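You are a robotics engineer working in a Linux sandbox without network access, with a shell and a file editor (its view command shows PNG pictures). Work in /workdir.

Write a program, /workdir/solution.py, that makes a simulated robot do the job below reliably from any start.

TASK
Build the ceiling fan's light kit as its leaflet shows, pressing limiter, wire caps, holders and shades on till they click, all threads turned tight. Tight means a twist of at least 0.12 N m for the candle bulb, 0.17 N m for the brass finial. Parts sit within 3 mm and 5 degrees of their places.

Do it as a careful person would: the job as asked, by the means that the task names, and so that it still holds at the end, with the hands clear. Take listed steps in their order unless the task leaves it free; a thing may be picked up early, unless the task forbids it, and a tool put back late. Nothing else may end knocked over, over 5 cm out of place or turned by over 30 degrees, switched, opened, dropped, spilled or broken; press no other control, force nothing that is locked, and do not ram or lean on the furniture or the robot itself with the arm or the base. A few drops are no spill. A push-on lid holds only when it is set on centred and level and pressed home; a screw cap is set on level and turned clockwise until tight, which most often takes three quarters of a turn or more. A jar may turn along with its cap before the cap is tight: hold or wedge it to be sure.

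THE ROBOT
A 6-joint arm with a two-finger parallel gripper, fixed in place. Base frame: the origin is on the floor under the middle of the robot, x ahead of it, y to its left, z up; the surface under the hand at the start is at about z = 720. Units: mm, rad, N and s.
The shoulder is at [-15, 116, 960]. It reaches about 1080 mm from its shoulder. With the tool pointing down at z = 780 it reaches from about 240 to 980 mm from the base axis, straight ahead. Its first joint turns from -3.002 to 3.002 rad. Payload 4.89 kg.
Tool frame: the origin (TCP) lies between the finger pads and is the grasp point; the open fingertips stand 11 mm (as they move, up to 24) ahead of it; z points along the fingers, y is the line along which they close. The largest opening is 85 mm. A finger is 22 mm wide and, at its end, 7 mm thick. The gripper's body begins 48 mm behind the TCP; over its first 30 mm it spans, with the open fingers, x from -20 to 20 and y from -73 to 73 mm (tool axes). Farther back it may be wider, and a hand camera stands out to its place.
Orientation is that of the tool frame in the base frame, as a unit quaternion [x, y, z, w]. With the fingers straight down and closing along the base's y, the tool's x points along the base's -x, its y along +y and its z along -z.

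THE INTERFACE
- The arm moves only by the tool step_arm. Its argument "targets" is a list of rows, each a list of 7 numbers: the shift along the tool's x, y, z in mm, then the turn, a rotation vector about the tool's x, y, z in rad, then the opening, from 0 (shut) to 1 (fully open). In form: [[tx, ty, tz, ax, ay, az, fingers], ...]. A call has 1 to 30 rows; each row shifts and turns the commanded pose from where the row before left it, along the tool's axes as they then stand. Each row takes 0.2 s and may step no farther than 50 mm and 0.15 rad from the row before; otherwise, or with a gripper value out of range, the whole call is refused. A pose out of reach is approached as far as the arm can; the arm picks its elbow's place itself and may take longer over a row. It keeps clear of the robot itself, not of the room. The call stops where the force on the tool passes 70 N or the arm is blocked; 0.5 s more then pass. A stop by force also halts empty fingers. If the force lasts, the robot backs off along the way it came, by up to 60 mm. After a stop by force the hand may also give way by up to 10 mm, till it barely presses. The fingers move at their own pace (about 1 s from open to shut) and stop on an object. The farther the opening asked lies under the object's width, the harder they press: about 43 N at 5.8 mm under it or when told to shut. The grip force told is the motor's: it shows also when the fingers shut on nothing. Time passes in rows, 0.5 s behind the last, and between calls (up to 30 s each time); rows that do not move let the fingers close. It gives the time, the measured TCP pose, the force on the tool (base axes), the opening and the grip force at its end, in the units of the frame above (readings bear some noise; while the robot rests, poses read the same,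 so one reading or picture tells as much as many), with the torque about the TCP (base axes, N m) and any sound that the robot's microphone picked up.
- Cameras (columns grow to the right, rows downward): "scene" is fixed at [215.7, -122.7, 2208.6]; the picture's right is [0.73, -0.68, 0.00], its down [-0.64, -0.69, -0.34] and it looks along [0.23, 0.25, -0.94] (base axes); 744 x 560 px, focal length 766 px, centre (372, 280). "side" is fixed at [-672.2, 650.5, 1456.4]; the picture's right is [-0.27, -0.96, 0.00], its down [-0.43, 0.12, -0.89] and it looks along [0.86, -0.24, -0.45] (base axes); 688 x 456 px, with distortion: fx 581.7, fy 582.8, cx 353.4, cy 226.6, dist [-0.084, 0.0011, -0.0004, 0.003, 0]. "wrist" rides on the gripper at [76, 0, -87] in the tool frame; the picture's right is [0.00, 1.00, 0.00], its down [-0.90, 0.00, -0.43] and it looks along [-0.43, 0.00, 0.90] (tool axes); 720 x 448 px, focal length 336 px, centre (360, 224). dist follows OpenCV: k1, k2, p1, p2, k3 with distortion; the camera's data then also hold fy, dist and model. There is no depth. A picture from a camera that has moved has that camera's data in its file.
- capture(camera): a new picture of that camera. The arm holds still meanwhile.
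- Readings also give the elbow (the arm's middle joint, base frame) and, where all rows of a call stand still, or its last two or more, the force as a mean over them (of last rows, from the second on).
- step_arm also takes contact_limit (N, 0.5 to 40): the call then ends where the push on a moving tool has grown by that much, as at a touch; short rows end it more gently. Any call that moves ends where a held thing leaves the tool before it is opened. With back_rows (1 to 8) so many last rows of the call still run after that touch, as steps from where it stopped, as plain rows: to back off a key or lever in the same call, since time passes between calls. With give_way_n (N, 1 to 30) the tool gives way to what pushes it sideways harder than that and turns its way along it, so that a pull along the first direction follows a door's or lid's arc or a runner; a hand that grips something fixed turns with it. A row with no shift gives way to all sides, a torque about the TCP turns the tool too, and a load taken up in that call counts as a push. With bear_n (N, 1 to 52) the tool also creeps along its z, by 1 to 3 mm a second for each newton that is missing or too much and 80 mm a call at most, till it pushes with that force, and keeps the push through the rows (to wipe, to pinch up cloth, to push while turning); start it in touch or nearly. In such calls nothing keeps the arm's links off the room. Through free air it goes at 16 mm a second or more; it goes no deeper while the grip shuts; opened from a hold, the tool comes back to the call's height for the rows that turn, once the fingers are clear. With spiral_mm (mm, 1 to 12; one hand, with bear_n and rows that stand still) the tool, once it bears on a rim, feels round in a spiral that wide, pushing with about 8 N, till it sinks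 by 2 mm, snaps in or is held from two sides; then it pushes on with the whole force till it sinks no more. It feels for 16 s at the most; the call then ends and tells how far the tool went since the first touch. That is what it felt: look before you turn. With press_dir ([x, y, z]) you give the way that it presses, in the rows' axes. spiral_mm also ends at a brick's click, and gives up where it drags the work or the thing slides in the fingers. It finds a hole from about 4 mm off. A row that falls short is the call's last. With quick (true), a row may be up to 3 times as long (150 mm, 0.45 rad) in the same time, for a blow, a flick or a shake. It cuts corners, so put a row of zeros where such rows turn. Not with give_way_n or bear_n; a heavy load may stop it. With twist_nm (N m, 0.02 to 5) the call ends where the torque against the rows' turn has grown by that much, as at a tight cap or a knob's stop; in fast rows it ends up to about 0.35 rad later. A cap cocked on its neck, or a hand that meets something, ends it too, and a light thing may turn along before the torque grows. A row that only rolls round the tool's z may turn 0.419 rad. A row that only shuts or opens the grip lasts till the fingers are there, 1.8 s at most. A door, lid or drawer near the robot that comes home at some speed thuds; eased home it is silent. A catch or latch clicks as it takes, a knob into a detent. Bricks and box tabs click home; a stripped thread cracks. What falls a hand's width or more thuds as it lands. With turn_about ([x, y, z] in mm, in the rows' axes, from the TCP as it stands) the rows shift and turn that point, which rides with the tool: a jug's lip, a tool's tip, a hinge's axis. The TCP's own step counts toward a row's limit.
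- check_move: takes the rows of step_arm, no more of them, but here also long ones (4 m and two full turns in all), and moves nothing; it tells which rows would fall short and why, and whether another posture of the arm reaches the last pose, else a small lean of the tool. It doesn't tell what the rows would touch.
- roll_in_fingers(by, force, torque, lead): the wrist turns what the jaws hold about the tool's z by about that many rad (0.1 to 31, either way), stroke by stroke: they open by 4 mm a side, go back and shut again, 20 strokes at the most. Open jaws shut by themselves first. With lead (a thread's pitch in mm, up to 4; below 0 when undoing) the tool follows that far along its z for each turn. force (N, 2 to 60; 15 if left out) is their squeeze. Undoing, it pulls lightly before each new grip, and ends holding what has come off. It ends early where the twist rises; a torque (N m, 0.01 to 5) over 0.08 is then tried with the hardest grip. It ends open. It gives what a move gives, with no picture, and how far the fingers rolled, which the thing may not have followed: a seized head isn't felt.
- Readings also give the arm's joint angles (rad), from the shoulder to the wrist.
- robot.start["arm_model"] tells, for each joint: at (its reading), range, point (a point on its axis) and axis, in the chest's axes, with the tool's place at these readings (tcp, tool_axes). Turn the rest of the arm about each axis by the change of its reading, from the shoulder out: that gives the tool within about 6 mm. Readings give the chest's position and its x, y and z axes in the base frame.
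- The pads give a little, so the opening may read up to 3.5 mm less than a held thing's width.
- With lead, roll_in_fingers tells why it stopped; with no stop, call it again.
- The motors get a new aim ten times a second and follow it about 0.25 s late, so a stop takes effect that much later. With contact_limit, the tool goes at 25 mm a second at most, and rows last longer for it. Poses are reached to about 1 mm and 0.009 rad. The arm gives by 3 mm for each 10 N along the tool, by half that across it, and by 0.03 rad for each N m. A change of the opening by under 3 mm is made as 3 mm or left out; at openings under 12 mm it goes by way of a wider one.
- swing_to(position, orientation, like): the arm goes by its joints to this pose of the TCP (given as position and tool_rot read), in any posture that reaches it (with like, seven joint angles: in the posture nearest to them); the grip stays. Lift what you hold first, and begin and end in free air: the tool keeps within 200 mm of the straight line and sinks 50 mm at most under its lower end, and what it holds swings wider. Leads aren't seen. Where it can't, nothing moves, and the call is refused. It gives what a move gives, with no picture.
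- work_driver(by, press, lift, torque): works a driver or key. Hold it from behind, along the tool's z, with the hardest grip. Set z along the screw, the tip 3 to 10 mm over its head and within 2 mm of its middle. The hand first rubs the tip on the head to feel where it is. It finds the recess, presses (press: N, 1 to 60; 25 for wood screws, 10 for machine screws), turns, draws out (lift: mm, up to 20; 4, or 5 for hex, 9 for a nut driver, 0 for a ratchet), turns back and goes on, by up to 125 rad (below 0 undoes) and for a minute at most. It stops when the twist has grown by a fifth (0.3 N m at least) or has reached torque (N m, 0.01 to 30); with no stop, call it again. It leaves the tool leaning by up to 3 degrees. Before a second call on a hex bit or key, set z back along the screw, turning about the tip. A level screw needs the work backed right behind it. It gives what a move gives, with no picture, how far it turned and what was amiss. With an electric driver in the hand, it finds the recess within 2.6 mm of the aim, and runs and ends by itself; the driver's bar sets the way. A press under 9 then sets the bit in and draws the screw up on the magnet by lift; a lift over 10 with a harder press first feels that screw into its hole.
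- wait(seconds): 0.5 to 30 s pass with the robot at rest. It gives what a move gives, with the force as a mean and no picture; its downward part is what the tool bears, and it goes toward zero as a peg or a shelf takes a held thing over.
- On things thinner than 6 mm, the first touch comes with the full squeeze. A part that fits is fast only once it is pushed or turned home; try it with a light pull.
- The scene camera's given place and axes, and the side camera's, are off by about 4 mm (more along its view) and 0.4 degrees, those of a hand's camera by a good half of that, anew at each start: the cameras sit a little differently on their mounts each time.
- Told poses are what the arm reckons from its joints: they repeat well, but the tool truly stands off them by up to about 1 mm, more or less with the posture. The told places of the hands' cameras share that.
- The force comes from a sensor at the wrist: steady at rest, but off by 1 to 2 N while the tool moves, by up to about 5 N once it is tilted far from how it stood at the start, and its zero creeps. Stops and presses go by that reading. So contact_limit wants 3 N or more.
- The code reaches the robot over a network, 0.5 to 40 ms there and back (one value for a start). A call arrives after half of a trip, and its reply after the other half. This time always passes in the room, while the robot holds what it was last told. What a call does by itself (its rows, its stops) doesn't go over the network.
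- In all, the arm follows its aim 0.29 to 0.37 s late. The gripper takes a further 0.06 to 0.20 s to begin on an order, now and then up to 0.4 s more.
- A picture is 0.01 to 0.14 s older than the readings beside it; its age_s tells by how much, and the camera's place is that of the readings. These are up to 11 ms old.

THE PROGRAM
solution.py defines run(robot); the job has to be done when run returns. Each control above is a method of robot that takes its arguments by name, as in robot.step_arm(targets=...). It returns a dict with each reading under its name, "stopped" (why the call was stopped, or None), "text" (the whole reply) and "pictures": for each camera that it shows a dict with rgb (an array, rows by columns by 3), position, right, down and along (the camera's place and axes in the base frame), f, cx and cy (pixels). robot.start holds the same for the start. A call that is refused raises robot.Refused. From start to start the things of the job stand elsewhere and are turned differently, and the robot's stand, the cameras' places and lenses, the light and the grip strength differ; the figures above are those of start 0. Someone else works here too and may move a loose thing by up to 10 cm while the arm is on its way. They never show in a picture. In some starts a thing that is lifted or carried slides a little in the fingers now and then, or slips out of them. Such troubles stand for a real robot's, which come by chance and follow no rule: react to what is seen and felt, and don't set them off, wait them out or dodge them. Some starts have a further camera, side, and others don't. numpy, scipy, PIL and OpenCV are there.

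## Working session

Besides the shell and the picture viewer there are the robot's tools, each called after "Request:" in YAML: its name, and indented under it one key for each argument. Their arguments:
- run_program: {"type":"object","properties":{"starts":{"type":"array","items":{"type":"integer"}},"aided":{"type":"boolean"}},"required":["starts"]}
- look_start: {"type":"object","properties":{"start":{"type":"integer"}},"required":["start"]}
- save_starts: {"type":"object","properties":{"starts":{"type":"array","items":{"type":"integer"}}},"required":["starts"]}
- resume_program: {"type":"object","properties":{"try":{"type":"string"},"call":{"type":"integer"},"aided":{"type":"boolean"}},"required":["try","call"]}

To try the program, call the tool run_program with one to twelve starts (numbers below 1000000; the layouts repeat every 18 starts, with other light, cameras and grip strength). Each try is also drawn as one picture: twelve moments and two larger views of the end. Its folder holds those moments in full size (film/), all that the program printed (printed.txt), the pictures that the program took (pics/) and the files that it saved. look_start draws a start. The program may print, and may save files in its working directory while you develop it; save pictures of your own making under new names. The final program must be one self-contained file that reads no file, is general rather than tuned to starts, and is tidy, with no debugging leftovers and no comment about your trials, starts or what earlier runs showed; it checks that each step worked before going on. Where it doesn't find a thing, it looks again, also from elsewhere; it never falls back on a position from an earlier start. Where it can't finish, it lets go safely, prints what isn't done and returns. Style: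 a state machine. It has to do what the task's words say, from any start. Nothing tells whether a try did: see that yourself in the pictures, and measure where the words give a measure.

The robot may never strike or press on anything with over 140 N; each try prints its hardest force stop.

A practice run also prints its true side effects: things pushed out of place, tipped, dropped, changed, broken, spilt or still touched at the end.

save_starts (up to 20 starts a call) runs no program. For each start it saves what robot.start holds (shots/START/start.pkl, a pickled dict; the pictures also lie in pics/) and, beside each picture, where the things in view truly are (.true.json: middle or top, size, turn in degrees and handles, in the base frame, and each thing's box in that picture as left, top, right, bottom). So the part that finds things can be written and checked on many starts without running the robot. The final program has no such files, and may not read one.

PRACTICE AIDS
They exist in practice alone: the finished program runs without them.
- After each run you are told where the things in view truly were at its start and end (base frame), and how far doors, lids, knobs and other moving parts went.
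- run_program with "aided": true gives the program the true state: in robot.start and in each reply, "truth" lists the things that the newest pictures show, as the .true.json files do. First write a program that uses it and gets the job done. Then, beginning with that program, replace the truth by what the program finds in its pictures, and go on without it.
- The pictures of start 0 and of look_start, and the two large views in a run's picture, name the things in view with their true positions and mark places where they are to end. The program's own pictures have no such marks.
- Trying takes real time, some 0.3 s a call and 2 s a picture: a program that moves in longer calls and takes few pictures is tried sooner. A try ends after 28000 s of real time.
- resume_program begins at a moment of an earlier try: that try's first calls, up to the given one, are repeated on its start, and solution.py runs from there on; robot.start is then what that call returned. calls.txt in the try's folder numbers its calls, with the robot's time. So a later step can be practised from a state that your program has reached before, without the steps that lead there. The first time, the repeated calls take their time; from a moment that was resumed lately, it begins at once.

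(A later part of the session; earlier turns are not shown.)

```bash
cd /workdir; python3 -c "
import pickle, json, numpy as np
for i in range(18):
    s=pickle.load(open(f'shots/{i}/start.pkl','rb'))
    m=s['arm_model']
    print(i, s['chest position'], np.round(s['chest axes'][0],3), s['joint angles'], m['point'][0], m['point'][1], m['range'][0], m['range'][6])
"

```

```text
0 [-0.0, 0.1, 960.0] [1. 0. 0.] [0.576, -0.044, 0.0, 1.796, 1.754, 1.571, 0.576] [60.0, 0.0, 0.0] [-15.2, 115.7, 0.0] [-2.96706, 2.96706] [-3.05433, 3.05433]
1 [0.1, -0.1, 960.0] [1. 0. 0.] [-0.197, -0.072, 0.0, 1.813, 1.742, 1.571, -0.197] [60.0, 0.0, 0.0] [87.1, 135.3, 0.0] [-2.96706, 2.96706] [-3.05433, 3.05433]
2 [0.1, 0.1, 960.2] [1. 0. 0.] [0.222, 0.094, 0.0, 1.681, 1.775, 1.571, 0.22] [60.0, 0.0, 0.0] [29.6, 134.6, 0.0] [-2.96706, 2.96706] [-3.05433, 3.05433]
3 [0.0, 0.0, 960.0] [1. 0. 0.] [0.52, 0.222, 0.0, 1.592, 1.81, 1.571, 0.522] [60.0, 0.0, 0.0] [-8.7, 119.7, 0.0] [-2.96706, 2.96706] [-3.05433, 3.05433]
4 [0.2, -0.1, 960.0] [1. 0. 0.] [-0.367, -0.105, 0.0, 2.058, 1.953, 1.571, -0.368] [60.0, 0.0, 0.0] [109.4, 128.8, 0.0] [-2.96706, 2.96706] [-3.05433, 3.05433]
5 [0.1, 0.1, 959.9] [1. 0. 0.] [-0.616, -0.239, 0.0, 2.0, 1.761, 1.571, -0.616] [60.0, 0.0, 0.0] [139.7, 112.7, 0.0] [-2.96706, 2.96706] [-3.05433, 3.05433]
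6 [-0.2, -0.1, 960.1] [1. 0. 0.] [0.04, 0.175, 0.0, 1.672, 1.848, 1.571, 0.042] [60.0, 0.0, 0.0] [54.5, 137.9, 0.0] [-2.96706, 2.96706] [-3.05433, 3.05433]
7 [0.0, 0.0, 960.0] [1. 0. 0.] [0.578, 0.18, 0.0, 1.761, 1.939, 1.571, 0.579] [60.0, 0.0, 0.0] [-15.4, 115.6, 0.0] [-2.96706, 2.96706] [-3.05433, 3.05433]
8 [0.0, 0.1, 960.2] [1. 0. 0.] [0.852, 0.209, 0.0, 1.717, 1.927, 1.573, 0.85] [60.0, 0.0, 0.0] [-43.8, 90.9, 0.0] [-2.96706, 2.96706] [-3.05433, 3.05433]
9 [-0.0, 0.1, 959.9] [1. 0. 0.] [-0.093, 0.173, 0.0, 1.52, 1.696, 1.571, -0.093] [60.0, 0.0, 0.0] [72.9, 137.4, 0.0] [-2.96706, 2.96706] [-3.05433, 3.05433]
10 [-0.0, -0.0, 959.7] [1. 0. 0.] [-1.047, -0.047, 0.0, 1.778, 1.731, 1.571, -1.049] [60.0, 0.0, 0.0] [179.5, 69.0, 0.0] [-2.96706, 2.96706] [-3.05433, 3.05433]
11 [-0.2, 0.1, 959.9] [1. 0. 0.] [-0.627, -0.328, 0.0, 2.012, 1.684, 1.571, -0.627] [60.0, 0.0, 0.0] [140.9, 111.8, 0.0] [-2.96706, 2.96706] [-3.05433, 3.05433]
12 [0.0, -0.1, 959.9] [1. 0. 0.] [0.115, -0.298, 0.0, 1.976, 1.677, 1.573, 0.115] [60.0, 0.0, 0.0] [44.1, 137.1, 0.0] [-2.96706, 2.96706] [-3.05433, 3.05433]
13 [-0.1, 0.1, 959.9] [1. 0. 0.] [-0.955, 0.117, 0.0, 1.805, 1.922, 1.571, -0.955] [60.0, 0.0, 0.0] [172.7, 79.7, 0.0] [-2.96706, 2.96706] [-3.05433, 3.05433]
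14 [-0.0, 0.2, 960.0] [1. 0. 0.] [0.07, 0.204, 0.0, 1.569, 1.772, 1.571, 0.07] [60.0, 0.0, 0.0] [50.3, 137.7, 0.0] [-2.96706, 2.96706] [-3.05433, 3.05433]
15 [0.1, -0.0, 960.0] [1. 0. 0.] [0.295, 0.098, 0.0, 1.747, 1.847, 1.571, 0.293] [60.0, 0.0, 0.0] [20.0, 132.1, 0.0] [-2.96706, 2.96706] [-3.05433, 3.05433]
16 [-0.1, 0.0, 959.9] [1. 0. 0.] [0.728, 0.051, 0.0, 1.831, 1.88, 1.571, 0.726] [60.0, 0.0, 0.0] [-31.7, 103.1, 0.0] [-2.96706, 2.96706] [-3.05433, 3.05433]
17 [0.0, 0.0, 960.0] [1. 0. 0.] [-0.799, -0.056, 0.0, 1.899, 1.843, 1.571, -0.799] [60.0, 0.0, 0.0] [158.9, 96.3, 0.0] [-2.96706, 2.96706] [-3.05433, 3.05433]
```

Request:
look_start:
  start: 13

```text
time: 0.0
position: [468.4, -345.1, 1005.1]
tool_rot: [0.0, 1.0, 0.0, 0.0]
force: [0.0, 0.0, 0.0]
wrist_torque: [0.0, 0.0, 0.0]
opening: 85.1
grip_force: 0.1
joint angles: [-0.955, 0.117, 0.0, 1.805, 1.922, 1.571, -0.955]
elbow: [94.0, -36.0, 1382.0]
chest position: [-0.1, 0.1, 959.9]
chest axes: [[1.0, 0.0, 0.0], [0.0, 1.0, 0.0], [0.0, 0.0, 1.0]]
pictures: runs/002_start13/pics/000_scene.png, runs/002_start13/pics/000_wrist.png, runs/002_start13/pics/000_side.png
```

View /workdir/runs/002_start13/pics/000_side.png

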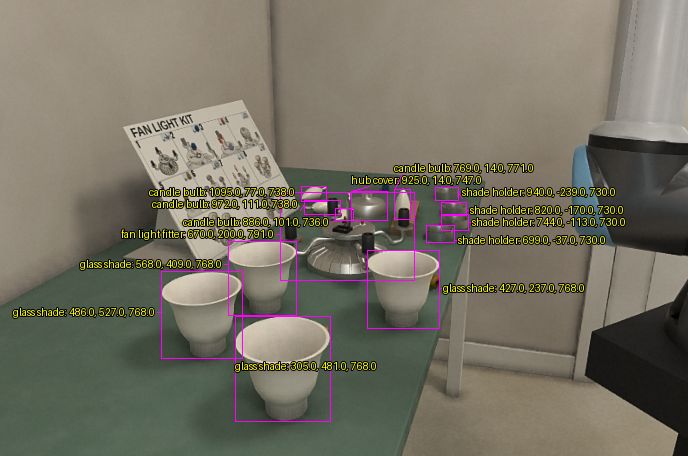

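```bash
cd /workdir; mkdir -p dev; cat > dev/xlib.py <<'EOF'
import numpy as np, pickle, json
from scipy.spatial.transform import Rotation as Rot
from PIL import Image
def unit(v):
    v=np.asarray(v,float); return v/np.linalg.norm(v)
CAM_P=np.array([76.,0,-87]); CAM_A=unit([-0.4327,0,0.9015]); CAM_R=np.array([0,1.,0]); CAM_D=np.cross(CAM_A,CAM_R)
def down(yaw):
    # tool x points along -(cos yaw, sin yaw)
    x=-np.array([np.cos(yaw),np.sin(yaw),0]); z=np.array([0,0,-1.]); return np.c_[x,np.cross(z,x),z]
def cam_pose(eye,target,yaw):
    a=unit(np.array(target,float)-eye)
    r=np.array([-np.sin(yaw),np.cos(yaw),0.]); r=unit(r-a*(r@a)); d=np.cross(a,r)
    R=np.c_[r,d,a]@np.c_[CAM_R,CAM_D,CAM_A].T
    return np.array(eye)-R@CAM_P,R
class X:
    def __init__(s,robot):
        s.r=robot; s.last=robot.start; s.p=np.array(robot.start['position']); s.R=Rot.from_quat(robot.start['tool_rot']).as_matrix(); s.g=1.0; s.n=0
    def rows(s,p,R,step=45,rs=0.14,g=None):
        g=s.g if g is None else g
        rv=Rot.from_matrix(s.R.T@R).as_rotvec(); d=np.array(p,float)-s.p
        n=max(1,int(np.ceil(max(np.linalg.norm(d)/step,np.linalg.norm(rv)/rs))))
        out=[];Rc=s.R
        for i in range(n):
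            out.append(list(Rc.T@d/n)+list(rv/n)+[g]); Rc=Rc@Rot.from_rotvec(rv/n).as_matrix()
        return out
    def sync(s):
        s.p=np.array(s.last['position']); s.R=Rot.from_quat(s.last['tool_rot']).as_matrix()
    def go(s,p,R=None,step=45,rs=0.14,g=None,**k):
        R=s.R if R is None else R
        if g is not None: s.g=g
        rows=s.rows(p,R,step,rs)
        for i in range(0,len(rows),30):
            s.last=s.r.step_arm(targets=[[float(x) for x in r] for r in rows[i:i+30]],**k)
            if s.last['stopped']: break
        s.p=np.array(p,float); s.R=R
        print('go',np.round(p,1),'->',s.last['position'],'f',s.last['force'],'open',s.last['opening'],s.last['stopped'], 'pics',list(s.last.get('pictures',{})))
        if s.last['stopped']: print(s.last['text']); s.sync()
        return s.last
    def grip(s,g):
        s.g=g; s.last=s.r.step_arm(targets=[[0,0,0,0,0,0,g]]); print('grip',g,s.last['opening'],s.last['grip_force']); return s.last
    def snap(s,name,cam='wrist'):
        r=s.r.capture(camera=cam); p=r['pictures'][cam]
        Image.fromarray(p['rgb']).save(name+'.png'); q=dict(p); q['tcp']=r.get('position'); q['rot']=r.get('tool_rot'); q['opening']=r.get('opening'); q['truth']=r.get('truth'); pickle.dump(q,open(name+'.pkl','wb')); return p
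def ray(p,u,v): return p['along']+p['right']*(u-p['cx'])/p['f']+p['down']*(v-p['cy'])/p['f']
def onz(p,u,v,z):
    d=ray(p,u,v); return p['position']+d*(z-p['position'][2])/d[2]
EOF
python3 -c "
import sys; sys.path.insert(0,'dev')
from xlib import *
s=pickle.load(open('shots/0/start.pkl','rb')); p=s['pictures']['scene']
for uv in [(238,171),(432,172),(463,265),(534,357),(471,301),(419,300),(522,301)]: print(uv,onz(p,*uv,725))
for uv in [(222,38),(439,39)]: print(onz(p,*uv,950))
"

```

```text
(238, 171) [542.12575237 656.2594401  725.        ]
(432, 172) [849.35599887 367.30182774 725.        ]
(463, 265) [744.71886372 168.76608382 725.        ]
(534, 357) [708.74159287 -65.57989748 725.        ]
(471, 301) [700.69503792 102.141939   725.        ]
(419, 300) [624.45486861 175.95944355 725.        ]
(522, 301) [776.93869559  31.25948883 725.        ]
[657.43899885 787.77719078 950.        ]
[969.88552061 494.05689207 950.        ]
```

```bash
cd /workdir; cat > dev/e1.py <<'EOF'
def run(robot):
    x=X(robot)
    d=np.array([0.685,0.728,0]); a=np.array([0.728,-0.685,0]); yaw=np.arctan2(d[1],d[0])
    c=np.array([755,577,838.]); n=-0.79*d+np.array([0,0,0.61]); up=0.61*d+np.array([0,0,0.79])
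    p,R=cam_pose(c+n*330-up*20,c-up*60,yaw); x.go(p,R); x.snap('leaf_all')
    k=0
    for u,off in ((75,0),(-20,0)):
        for s in (-150,-50,50,150)[::1 if u>0 else -1]:
            t=c+a*s+up*(u-25)
            p,R=cam_pose(t+n*175+up*15,t,yaw); x.go(p,R); x.snap('leaf%d'%k); k+=1
    x.go(x.p+[-60,-60,100])
    f=np.array([511,313,810.])
    for k,(yw,el,dist) in enumerate([(0,90,230),(0.6,65,220),(1.6,45,230),(-0.8,45,230),(0.3,40,240)]):
        e=np.radians(el); dd=np.array([np.cos(yw)*np.cos(e),np.sin(yw)*np.cos(e),-np.sin(e)])
        p,R=cam_pose(f-dd*dist+[0,0,30],f+[0,0,0],yw); x.go(p,R); x.snap('fit%d'%k)
    x.go([520,200,1000],down(0))
    for name,t,yw in [('caps',(425,200,727),0.0),('holder',(558,105,730),0),('lim',(709,-65,730),0),('bulb',(684,15,738),0),('rack',(700,102,740),0.8),('fin',(745,169,730),0.2),('cover',(853,213,750),0.2)]:
        t=np.array(t,float)
        for j,el in enumerate((80,50)):
            e=np.radians(el); dd=np.array([np.cos(yw)*np.cos(e),np.sin(yw)*np.cos(e),-np.sin(e)])
            p,R=cam_pose(t-dd*(175 if name not in('caps','rack') else 215),t,yw); x.go([p[0],p[1],max(x.p[2],p[2])],R);x.go(p,R); x.snap('%s%d'%(name,j))
        x.go(x.p+[0,0,90])
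EOF
cat dev/xlib.py dev/e1.py > solution.py
```

```text
(no output)
```

Request:
run_program:
  starts: [0]
  aided: true

```text
start 0: the program ran to its end; ended at 79 s after 79 calls; force stops 0; side effects: none; picture: runs/003_start0/film.png
truly, at the start (base frame, mm): fan light fitter middle [511.0, 313.0, 791.0], turned -49.0 degrees; hub cover middle [853.0, 213.0, 747.0], turned 170.0 degrees; shade holder middle [558.0, 105.0, 730.0], turned -49.0 degrees; candle bulb middle [645.0, 464.0, 738.0], turned 163.0 degrees; glass shade middle [304.0, 694.0, 768.0], turned -138.0 degrees; shade holder middle [609.0, -7.0, 730.0], turned -41.0 degrees; candle bulb middle [649.0, 213.0, 738.0], turned 171.0 degrees; glass shade middle [414.0, 591.0, 768.0], turned 175.0 degrees; shade holder middle [858.0, -130.0, 730.0], turned -92.0 degrees; candle bulb middle [759.0, 275.0, 738.0], turned 9.0 degrees; glass shade middle [330.0, 449.0, 768.0], turned -42.0 degrees; shade holder middle [888.0, 43.0, 730.0], turned 15.0 degrees; candle bulb middle [684.0, 15.0, 738.0], turned 127.0 degrees; glass shade middle [216.0, 565.0, 768.0], turned 152.0 degrees; wire cap middle [409.0, 211.0, 727.0], turned 26.0 degrees; wire cap middle [441.0, 189.0, 727.0], turned 64.0 degrees
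truly, at the end (base frame, mm): fan light fitter middle [511.0, 313.0, 791.0], turned -49.0 degrees; hub cover middle [853.0, 213.0, 747.0], turned 170.0 degrees; shade holder middle [558.0, 105.0, 730.0], turned -49.0 degrees; candle bulb middle [645.0, 464.0, 738.0], turned 163.0 degrees; glass shade middle [304.0, 694.0, 768.0], turned -138.0 degrees; shade holder middle [609.0, -7.0, 730.0], turned -41.0 degrees; candle bulb middle [649.0, 213.0, 738.0], turned 171.0 degrees; glass shade middle [414.0, 591.0, 768.0], turned 175.0 degrees; shade holder middle [858.0, -130.0, 730.0], turned -92.0 degrees; candle bulb middle [759.0, 275.0, 738.0], turned 9.0 degrees; glass shade middle [330.0, 449.0, 768.0], turned -42.0 degrees; shade holder middle [888.0, 43.0, 730.0], turned 15.0 degrees; candle bulb middle [684.0, 15.0, 738.0], turned 127.0 degrees; glass shade middle [216.0, 565.0, 768.0], turned 152.0 degrees; wire cap middle [409.0, 211.0, 727.0], turned 26.0 degrees; wire cap middle [441.0, 189.0, 727.0], turned 64.0 degrees
540.5, 104.8, 799.1] f [0.7, -0.7, -0.4] open 85.1 None pics []
go [540.7 105.  798.6] -> [540.7, 105.0, 799.0] f [0.6, -0.8, -0.2] open 85.1 None pics []
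go [540.7 105.  888.6] -> [541.0, 105.2, 889.6] f [0.0, -0.6, -0.7] open 85.1 None pics []
go [728.3 -65.  888.6] -> [729.0, -64.7, 889.3] f [0.0, -0.1, -0.1] open 85.1 None pics []
go [728.3 -65.  798.1] -> [728.9, -64.2, 798.4] f [0.4, -0.2, 0.6] open 85.1 None pics []
go [691.7 -65.  798.6] -> [691.9, -63.9, 798.7] f [0.0, -0.5, -0.7] open 85.1 None pics []
go [691.7 -65.  798.6] -> [691.9, -64.3, 799.1] f [0.0, 0.0, -0.5] open 85.1 None pics []
go [691.7 -65.  888.6] -> [691.4, -64.2, 889.3] f [0.2, 0.1, -0.9] open 85.1 None pics []
go [703.3  15.  888.6] -> [703.7, 15.8, 889.2] f [-0.5, 0.0, -0.3] open 85.1 None pics []
go [703.3  15.  806.1] -> [702.8, 15.7, 806.6] f [0.1, 0.1, 0.1] open 85.1 None pics []
go [666.7  15.  806.6] -> [667.0, 15.7, 807.4] f [0.5, 0.1, -0.4] open 85.1 None pics []
go [666.7  15.  806.6] -> [667.0, 15.8, 807.2] f [0.2, 0.1, -0.8] open 85.1 None pics []
go [666.7  15.  896.6] -> [666.9, 15.9, 897.6] f [-0.1, -0.4, -0.6] open 85.1 None pics []
go [708.6 110.9 896.6] -> [708.8, 112.2, 896.9] f [0.1, 0.1, 0.0] open 85.1 None pics []
go [708.6 110.9 847.5] -> [708.2, 111.6, 847.1] f [0.0, 0.3, 0.1] open 85.1 None pics []
go [670.   71.2 847.5] -> [670.4, 71.6, 848.2] f [-0.1, 0.2, -0.6] open 85.1 None pics []
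go [670.   71.2 839.3] -> [670.3, 72.0, 839.3] f [-0.1, 0.2, -0.3] open 85.1 None pics []
go [670.   71.2 929.3] -> [670.3, 72.2, 930.2] f [-0.3, -0.2, -0.5] open 85.1 None pics []
go [764.  172.8 929.3] -> [763.7, 173.9, 930.1] f [-0.3, -0.4, 0.7] open 85.1 None pics []
go [764.  172.8 798.1] -> [764.2, 173.7, 798.3] f [-0.1, 0.2, 0.1] open 85.1 None pics []
go [728.1 165.6 798.6] -> [727.8, 166.5, 799.4] f [0.0, -0.2, -0.1] open 85.1 None pics []
go [728.1 165.6 798.6] -> [727.8, 166.4, 799.0] f [0.2, -0.3, 0.0] open 85.1 None pics []
go [728.1 165.6 888.6] -> [727.5, 166.4, 889.3] f [0.1, -0.2, -0.7] open 85.1 None pics []
go [872.  216.8 888.6] -> [868.3, 216.9, 888.4] f [-0.4, 0.3, 0.3] open 85.1 None pics []
go [872.  216.8 818.1] -> [868.4, 216.4, 818.1] f [-0.2, 0.1, 0.8] open 85.1 None pics []
go [836.1 209.6 818.6] -> [832.7, 208.9, 818.8] f [-0.3, -0.5, -0.1] open 85.1 None pics []
go [836.1 209.6 818.6] -> [833.1, 209.0, 818.8] f [0.1, -0.3, -0.3] open 85.1 None pics []
go [836.1 209.6 908.6] -> [832.1, 209.0, 907.8] f [0.3, 0.1, -0.7] open 85.1 None pics []
```

```bash
cd /workdir; ls runs/003_start0 runs/003_start0/pics | head -100; head -30 runs/003_start0/printed.txt; head -20 runs/003_start0/calls.txt
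```

```text
runs/003_start0:
bulb0.pkl
bulb0.png
bulb1.pkl
bulb1.png
calls.txt
caps0.pkl
caps0.png
caps1.pkl
caps1.png
cover0.pkl
cover0.png
cover1.pkl
cover1.png
film
film.png
fin0.pkl
fin0.png
fin1.pkl
fin1.png
fit0.pkl
fit0.png
fit1.pkl
fit1.png
fit2.pkl
fit2.png
fit3.pkl
fit3.png
fit4.pkl
fit4.png
holder0.pkl
holder0.png
holder1.pkl
holder1.png
leaf0.pkl
leaf0.png
leaf1.pkl
leaf1.png
leaf2.pkl
leaf2.png
leaf3.pkl
leaf3.png
leaf4.pkl
leaf4.png
leaf5.pkl
leaf5.png
leaf6.pkl
leaf6.png
leaf7.pkl
leaf7.png
leaf_all.pkl
leaf_all.png
lim0.pkl
lim0.png
lim1.pkl
lim1.png
pics
printed.txt
rack0.pkl
rack0.png
rack1.pkl
rack1.png
solution.py

runs/003_start0/pics:
000_scene.json
000_scene.png
000_side.json
000_side.png
000_wrist.json
000_wrist.png
002_wrist.json
002_wrist.png
004_wrist.json
004_wrist.png
007_wrist.json
007_wrist.png
009_wrist.json
009_wrist.png
011_wrist.json
011_wrist.png
013_wrist.json
013_wrist.png
016_wrist.json
016_wrist.png
018_wrist.json
018_wrist.png
020_wrist.json
020_wrist.png
024_wrist.json
024_wrist.png
026_wrist.json
026_wrist.png
029_wrist.json
029_wrist.png
031_wrist.json
031_wrist.png
034_wrist.json
034_wrist.png
038_wrist.json
go [637.2 451.8 967.3] -> [637.0, 451.5, 967.1] f [0.4, 0.0, -0.7] open 85.1 None pics []
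go [648.7 682.9 943.5] -> [648.2, 682.9, 943.2] f [0.3, 0.0, -0.5] open 85.1 None pics []
go [721.5 614.4 943.5] -> [721.8, 613.7, 943.1] f [0.7, -0.1, 0.4] open 85.1 None pics []
go [794.3 545.9 943.5] -> [794.3, 545.4, 943.7] f [-0.1, 0.5, -0.4] open 85.1 None pics []
go [867.1 477.4 943.5] -> [866.7, 477.4, 943.3] f [0.3, 0.2, -0.6] open 85.1 None pics []
go [827.4 435.2 868.5] -> [827.4, 434.8, 869.0] f [0.7, 0.0, -0.7] open 85.1 None pics []
go [754.6 503.7 868.5] -> [754.3, 503.8, 867.7] f [0.4, 0.4, -1.2] open 85.1 None pics []
go [681.8 572.2 868.5] -> [681.2, 572.4, 868.3] f [0.3, 0.5, -0.5] open 85.1 None pics []
go [609.  640.7 868.5] -> [609.0, 640.2, 868.1] f [0.5, -0.3, -0.7] open 85.1 None pics []
go [549.  580.7 968.5] -> [549.0, 581.1, 968.4] f [0.8, 0.1, -0.8] open 85.1 None pics []
go [541.9 313.  958.7] -> [541.7, 313.4, 958.5] f [0.2, -0.1, 0.3] open 85.1 None pics []
go [492.4 300.3 947.8] -> [492.5, 300.2, 947.9] f [0.3, 0.5, 0.0] open 85.1 None pics []
go [513.  245.8 937.5] -> [513.0, 246.0, 937.4] f [0.0, 0.0, -0.4] open 85.1 None pics []
go [464.2 361.2 937.5] -> [463.5, 361.6, 937.2] f [-0.4, -1.1, -0.1] open 85.1 None pics []
go [431.4 288.4 937.3] -> [431.3, 289.0, 937.8] f [0.0, 0.0, -0.6] open 85.1 None pics []
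go [ 520  200 1000] -> [520.3, 199.8, 1000.9] f [-0.2, -0.2, -0.7] open 85.1 None pics []
go [ 437.4  200.  1000. ] -> [437.4, 200.3, 1001.0] f [0.1, -0.1, 0.4] open 85.1 None pics []
go [437.4 200.  834.5] -> [438.2, 200.1, 834.9] f [0.0, -0.2, 0.8] open 85.1 None pics []
go [382.  200.  834.5] -> [382.4, 199.7, 834.9] f [0.3, -0.1, 0.0] open 85.1 None pics []
go [382.  200.  826.3] -> [382.8, 199.6, 827.2] f [0.1, -0.3, 0.3] open 85.1 None pics []
go [382.  200.  916.3] -> [381.9, 200.3, 916.8] f [-0.1, -0.3, -0.8] open 85.1 None pics []
go [577.3 105.  916.3] -> [577.2, 106.4, 916.5] f [-0.1, -0.2, 0.2] open 85.1 None pics []
go [577.3 105.  798.1] -> [577.7, 105.1, 798.7] f [0.1, 0.0, 0.4] open 85.1 None pics []
go [540.7 105.  798.6] -> [540.5, 104.8, 799.1] f [0.7, -0.7, -0.4] open 85.1 None pics []
go [540.7 105.  798.6] -> [540.7, 105.0, 799.0] f [0.6, -0.8, -0.2] open 85.1 None pics []
go [540.7 105.  888.6] -> [541.0, 105.2, 889.6] f [0.0, -0.6, -0.7] open 85.1 None pics []
go [728.3 -65.  888.6] -> [729.0, -64.7, 889.3] f [0.0, -0.1, -0.1] open 85.1 None pics []
go [728.3 -65.  798.1] -> [728.9, -64.2, 798.4] f [0.4, -0.2, 0.6] open 85.1 None pics []
go [691.7 -65.  798.6] -> [691.9, -63.9, 798.7] f [0.0, -0.5, -0.7] open 85.1 None pics []
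go [691.7 -65.  798.6] -> [691.9, -64.3, 799.1] f [0.0, 0.0, -0.5] open 85.1 None pics []
1 2.0 s step_arm
2 2.0 s capture
3 4.0 s step_arm
4 4.1 s capture
5 5.5 s step_arm
6 5.5 s capture
7 7.0 s step_arm
8 7.0 s capture
9 8.4 s step_arm
10 8.4 s capture
11 9.8 s step_arm
12 9.8 s capture
13 11.2 s step_arm
14 11.2 s capture
15 12.6 s step_arm
16 12.6 s capture
17 14.8 s step_arm
18 14.8 s capture
19 17.1 s step_arm
20 19.5 s step_arm
```

View /workdir/runs/003_start0/leaf_all.png

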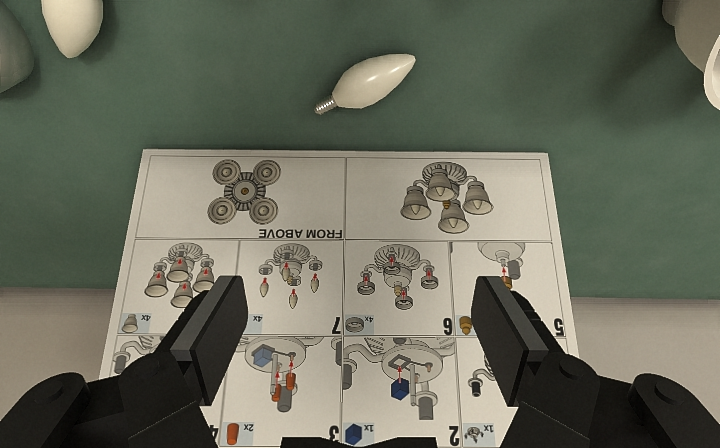

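```bash
cd /workdir; cat > dev/mont.py <<'EOF'
import sys
from PIL import Image
def mont(files,out,cols=2,scale=1.0,crop=None):
    ims=[Image.open(f).convert('RGB') for f in files]
    if crop: ims=[i.crop(crop) for i in ims]
    ims=[i.resize((int(i.width*scale),int(i.height*scale)),Image.LANCZOS) for i in ims]
    w=max(i.width for i in ims); h=max(i.height for i in ims)
    rows=(len(ims)+cols-1)//cols
    M=Image.new('RGB',(w*cols,h*rows))
    for j,i in enumerate(ims): M.paste(i,((j%cols)*w,(j//cols)*h))
    M.save(out)
if __name__=='__main__':
    out=sys.argv[1]; cols=int(sys.argv[2]); scale=float(sys.argv[3]); crop=None if sys.argv[4]=='-' else tuple(map(int,sys.argv[4].split(',')))
    mont(sys.argv[5:],out,cols,scale,crop)
EOF
R=runs/003_start0; python3 dev/mont.py v/a.png 2 2.2 160,20,560,320 $R/leaf0.png $R/leaf1.png $R/leaf2.png $R/leaf3.png;  python3 dev/mont.py v/b.png 2 2.2 160,20,560,320 $R/leaf7.png $R/leaf6.png $R/leaf5.png $R/leaf4.png
```

```text
(no output)
```

View /workdir/v/a.png

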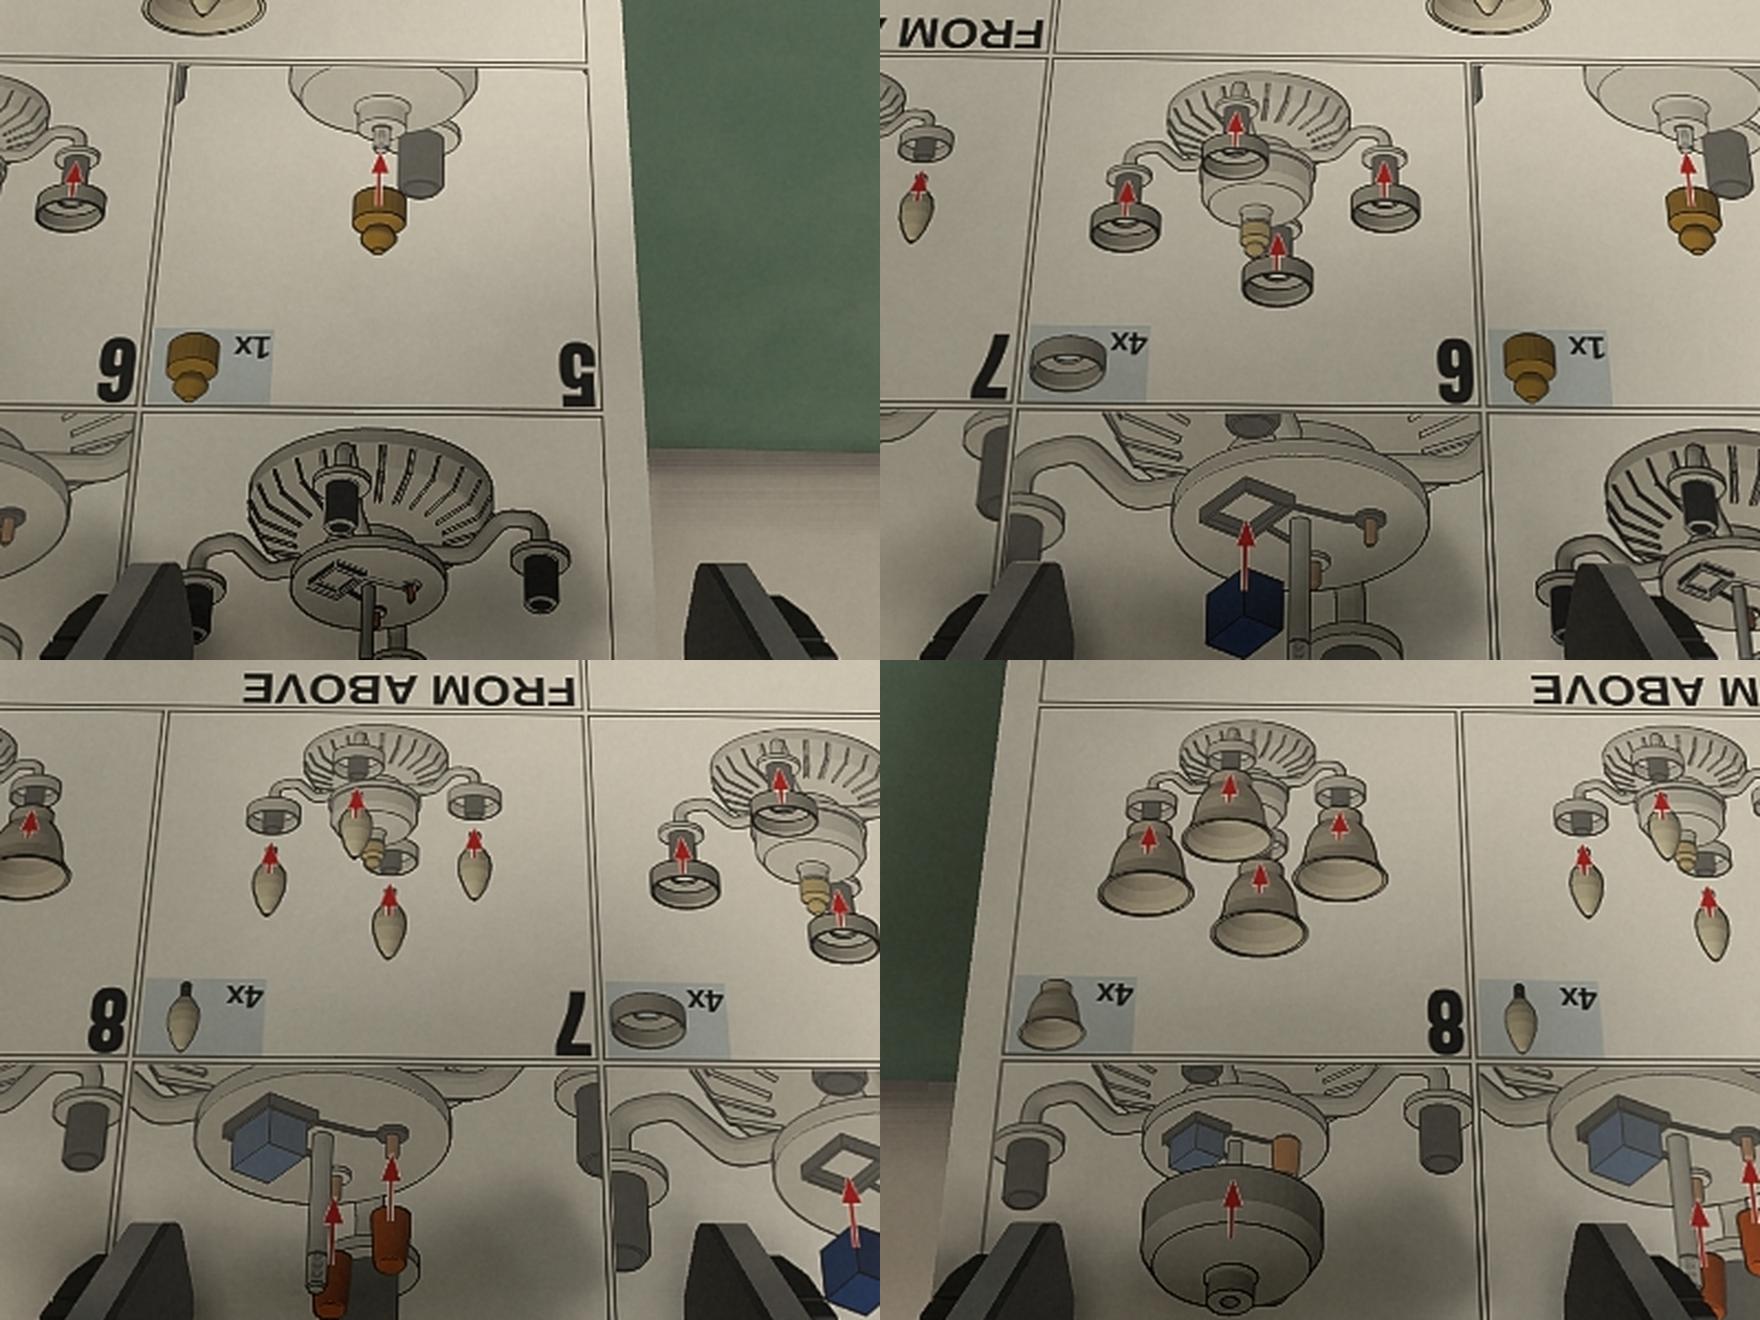

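View /workdir/v/b.png

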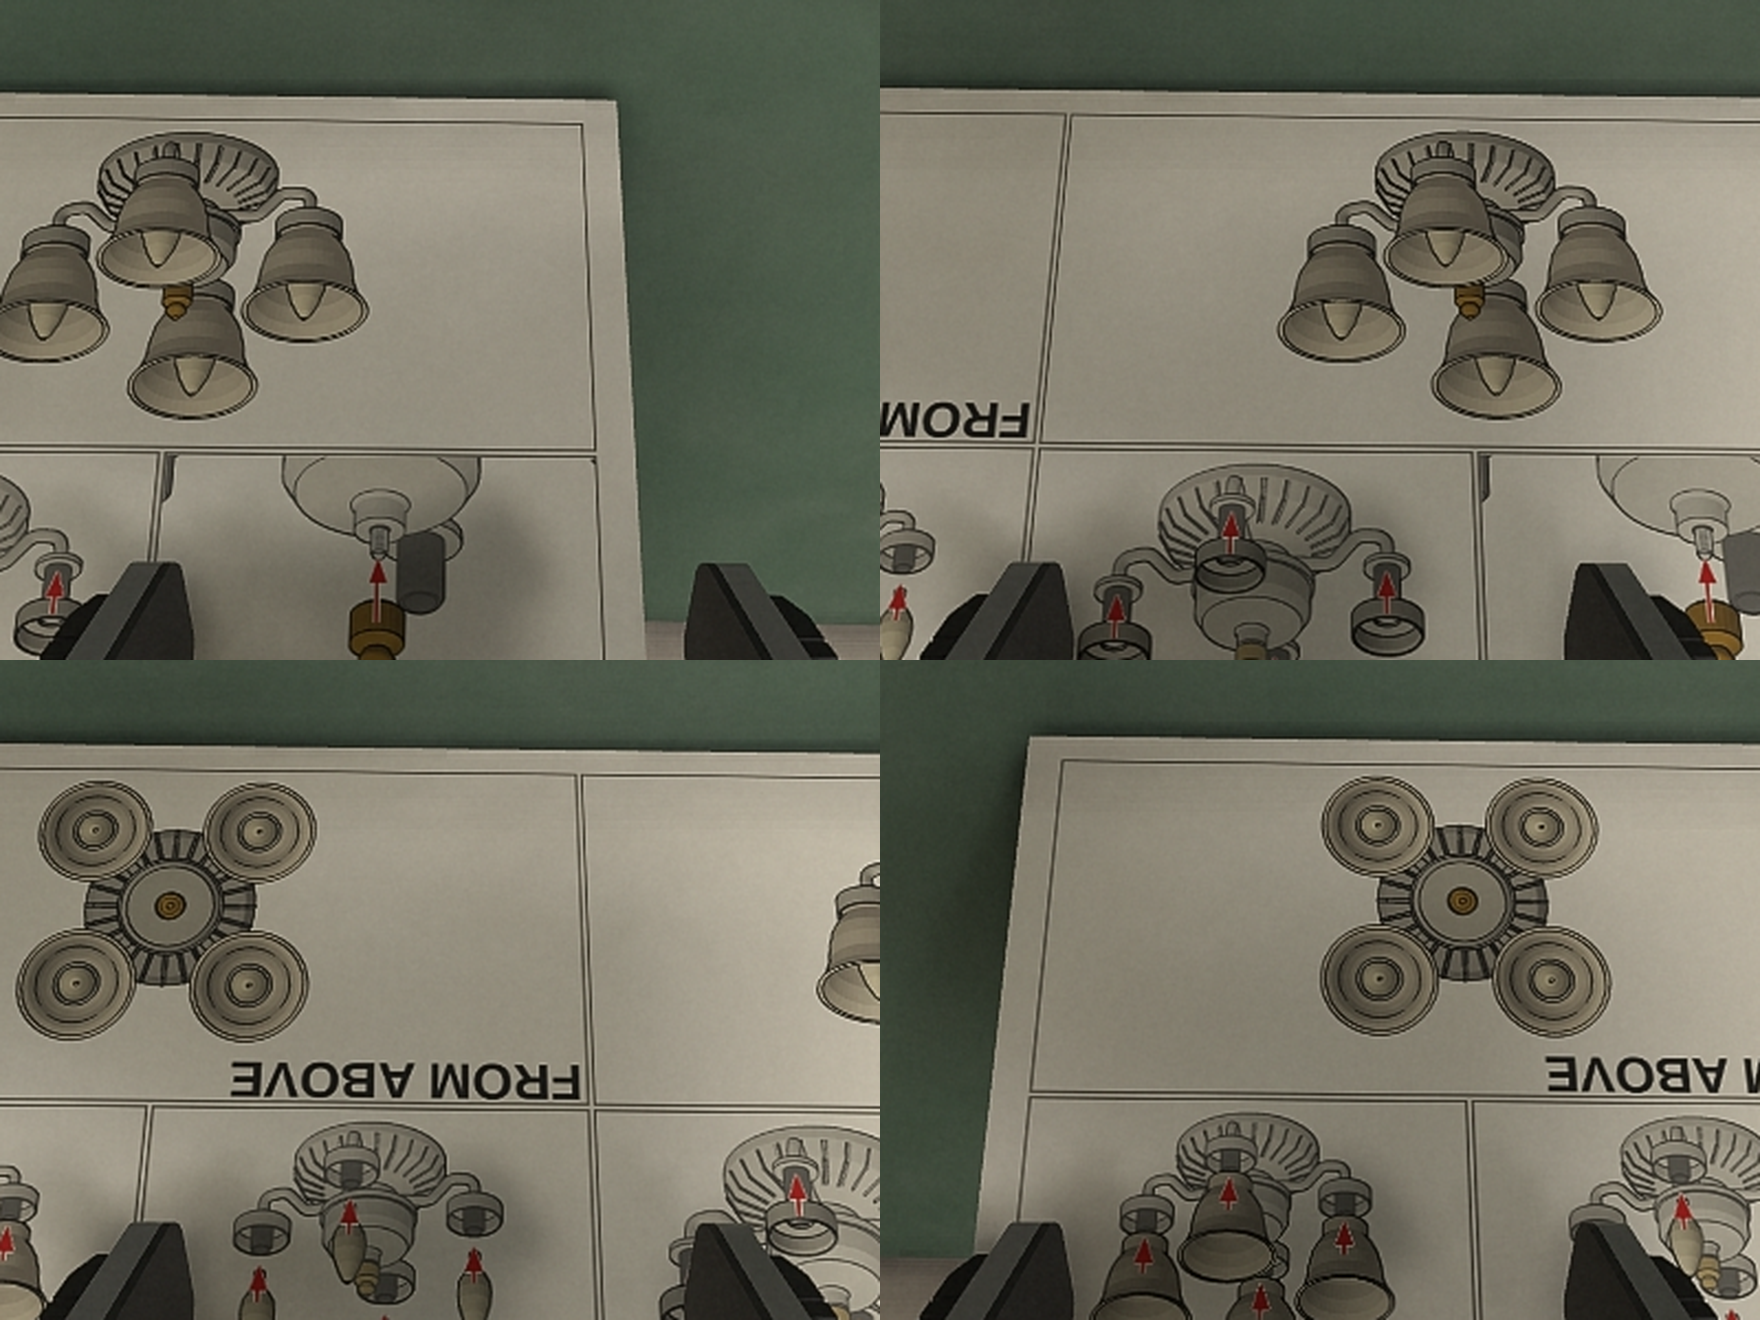

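```bash
cd /workdir; R=runs/003_start0; python3 dev/mont.py v/a.png 2 1.35 - $R/fit0.png $R/fit1.png $R/fit2.png $R/fit3.png $R/fit4.png $R/rack0.png;  python3 dev/mont.py v/b.png 4 2.4 260,130,460,330 $R/caps0.png $R/caps1.png $R/holder0.png $R/holder1.png $R/lim0.png $R/lim1.png $R/bulb0.png $R/bulb1.png $R/fin0.png $R/fin1.png $R/cover0.png $R/cover1.png
```

```text
(no output)
```

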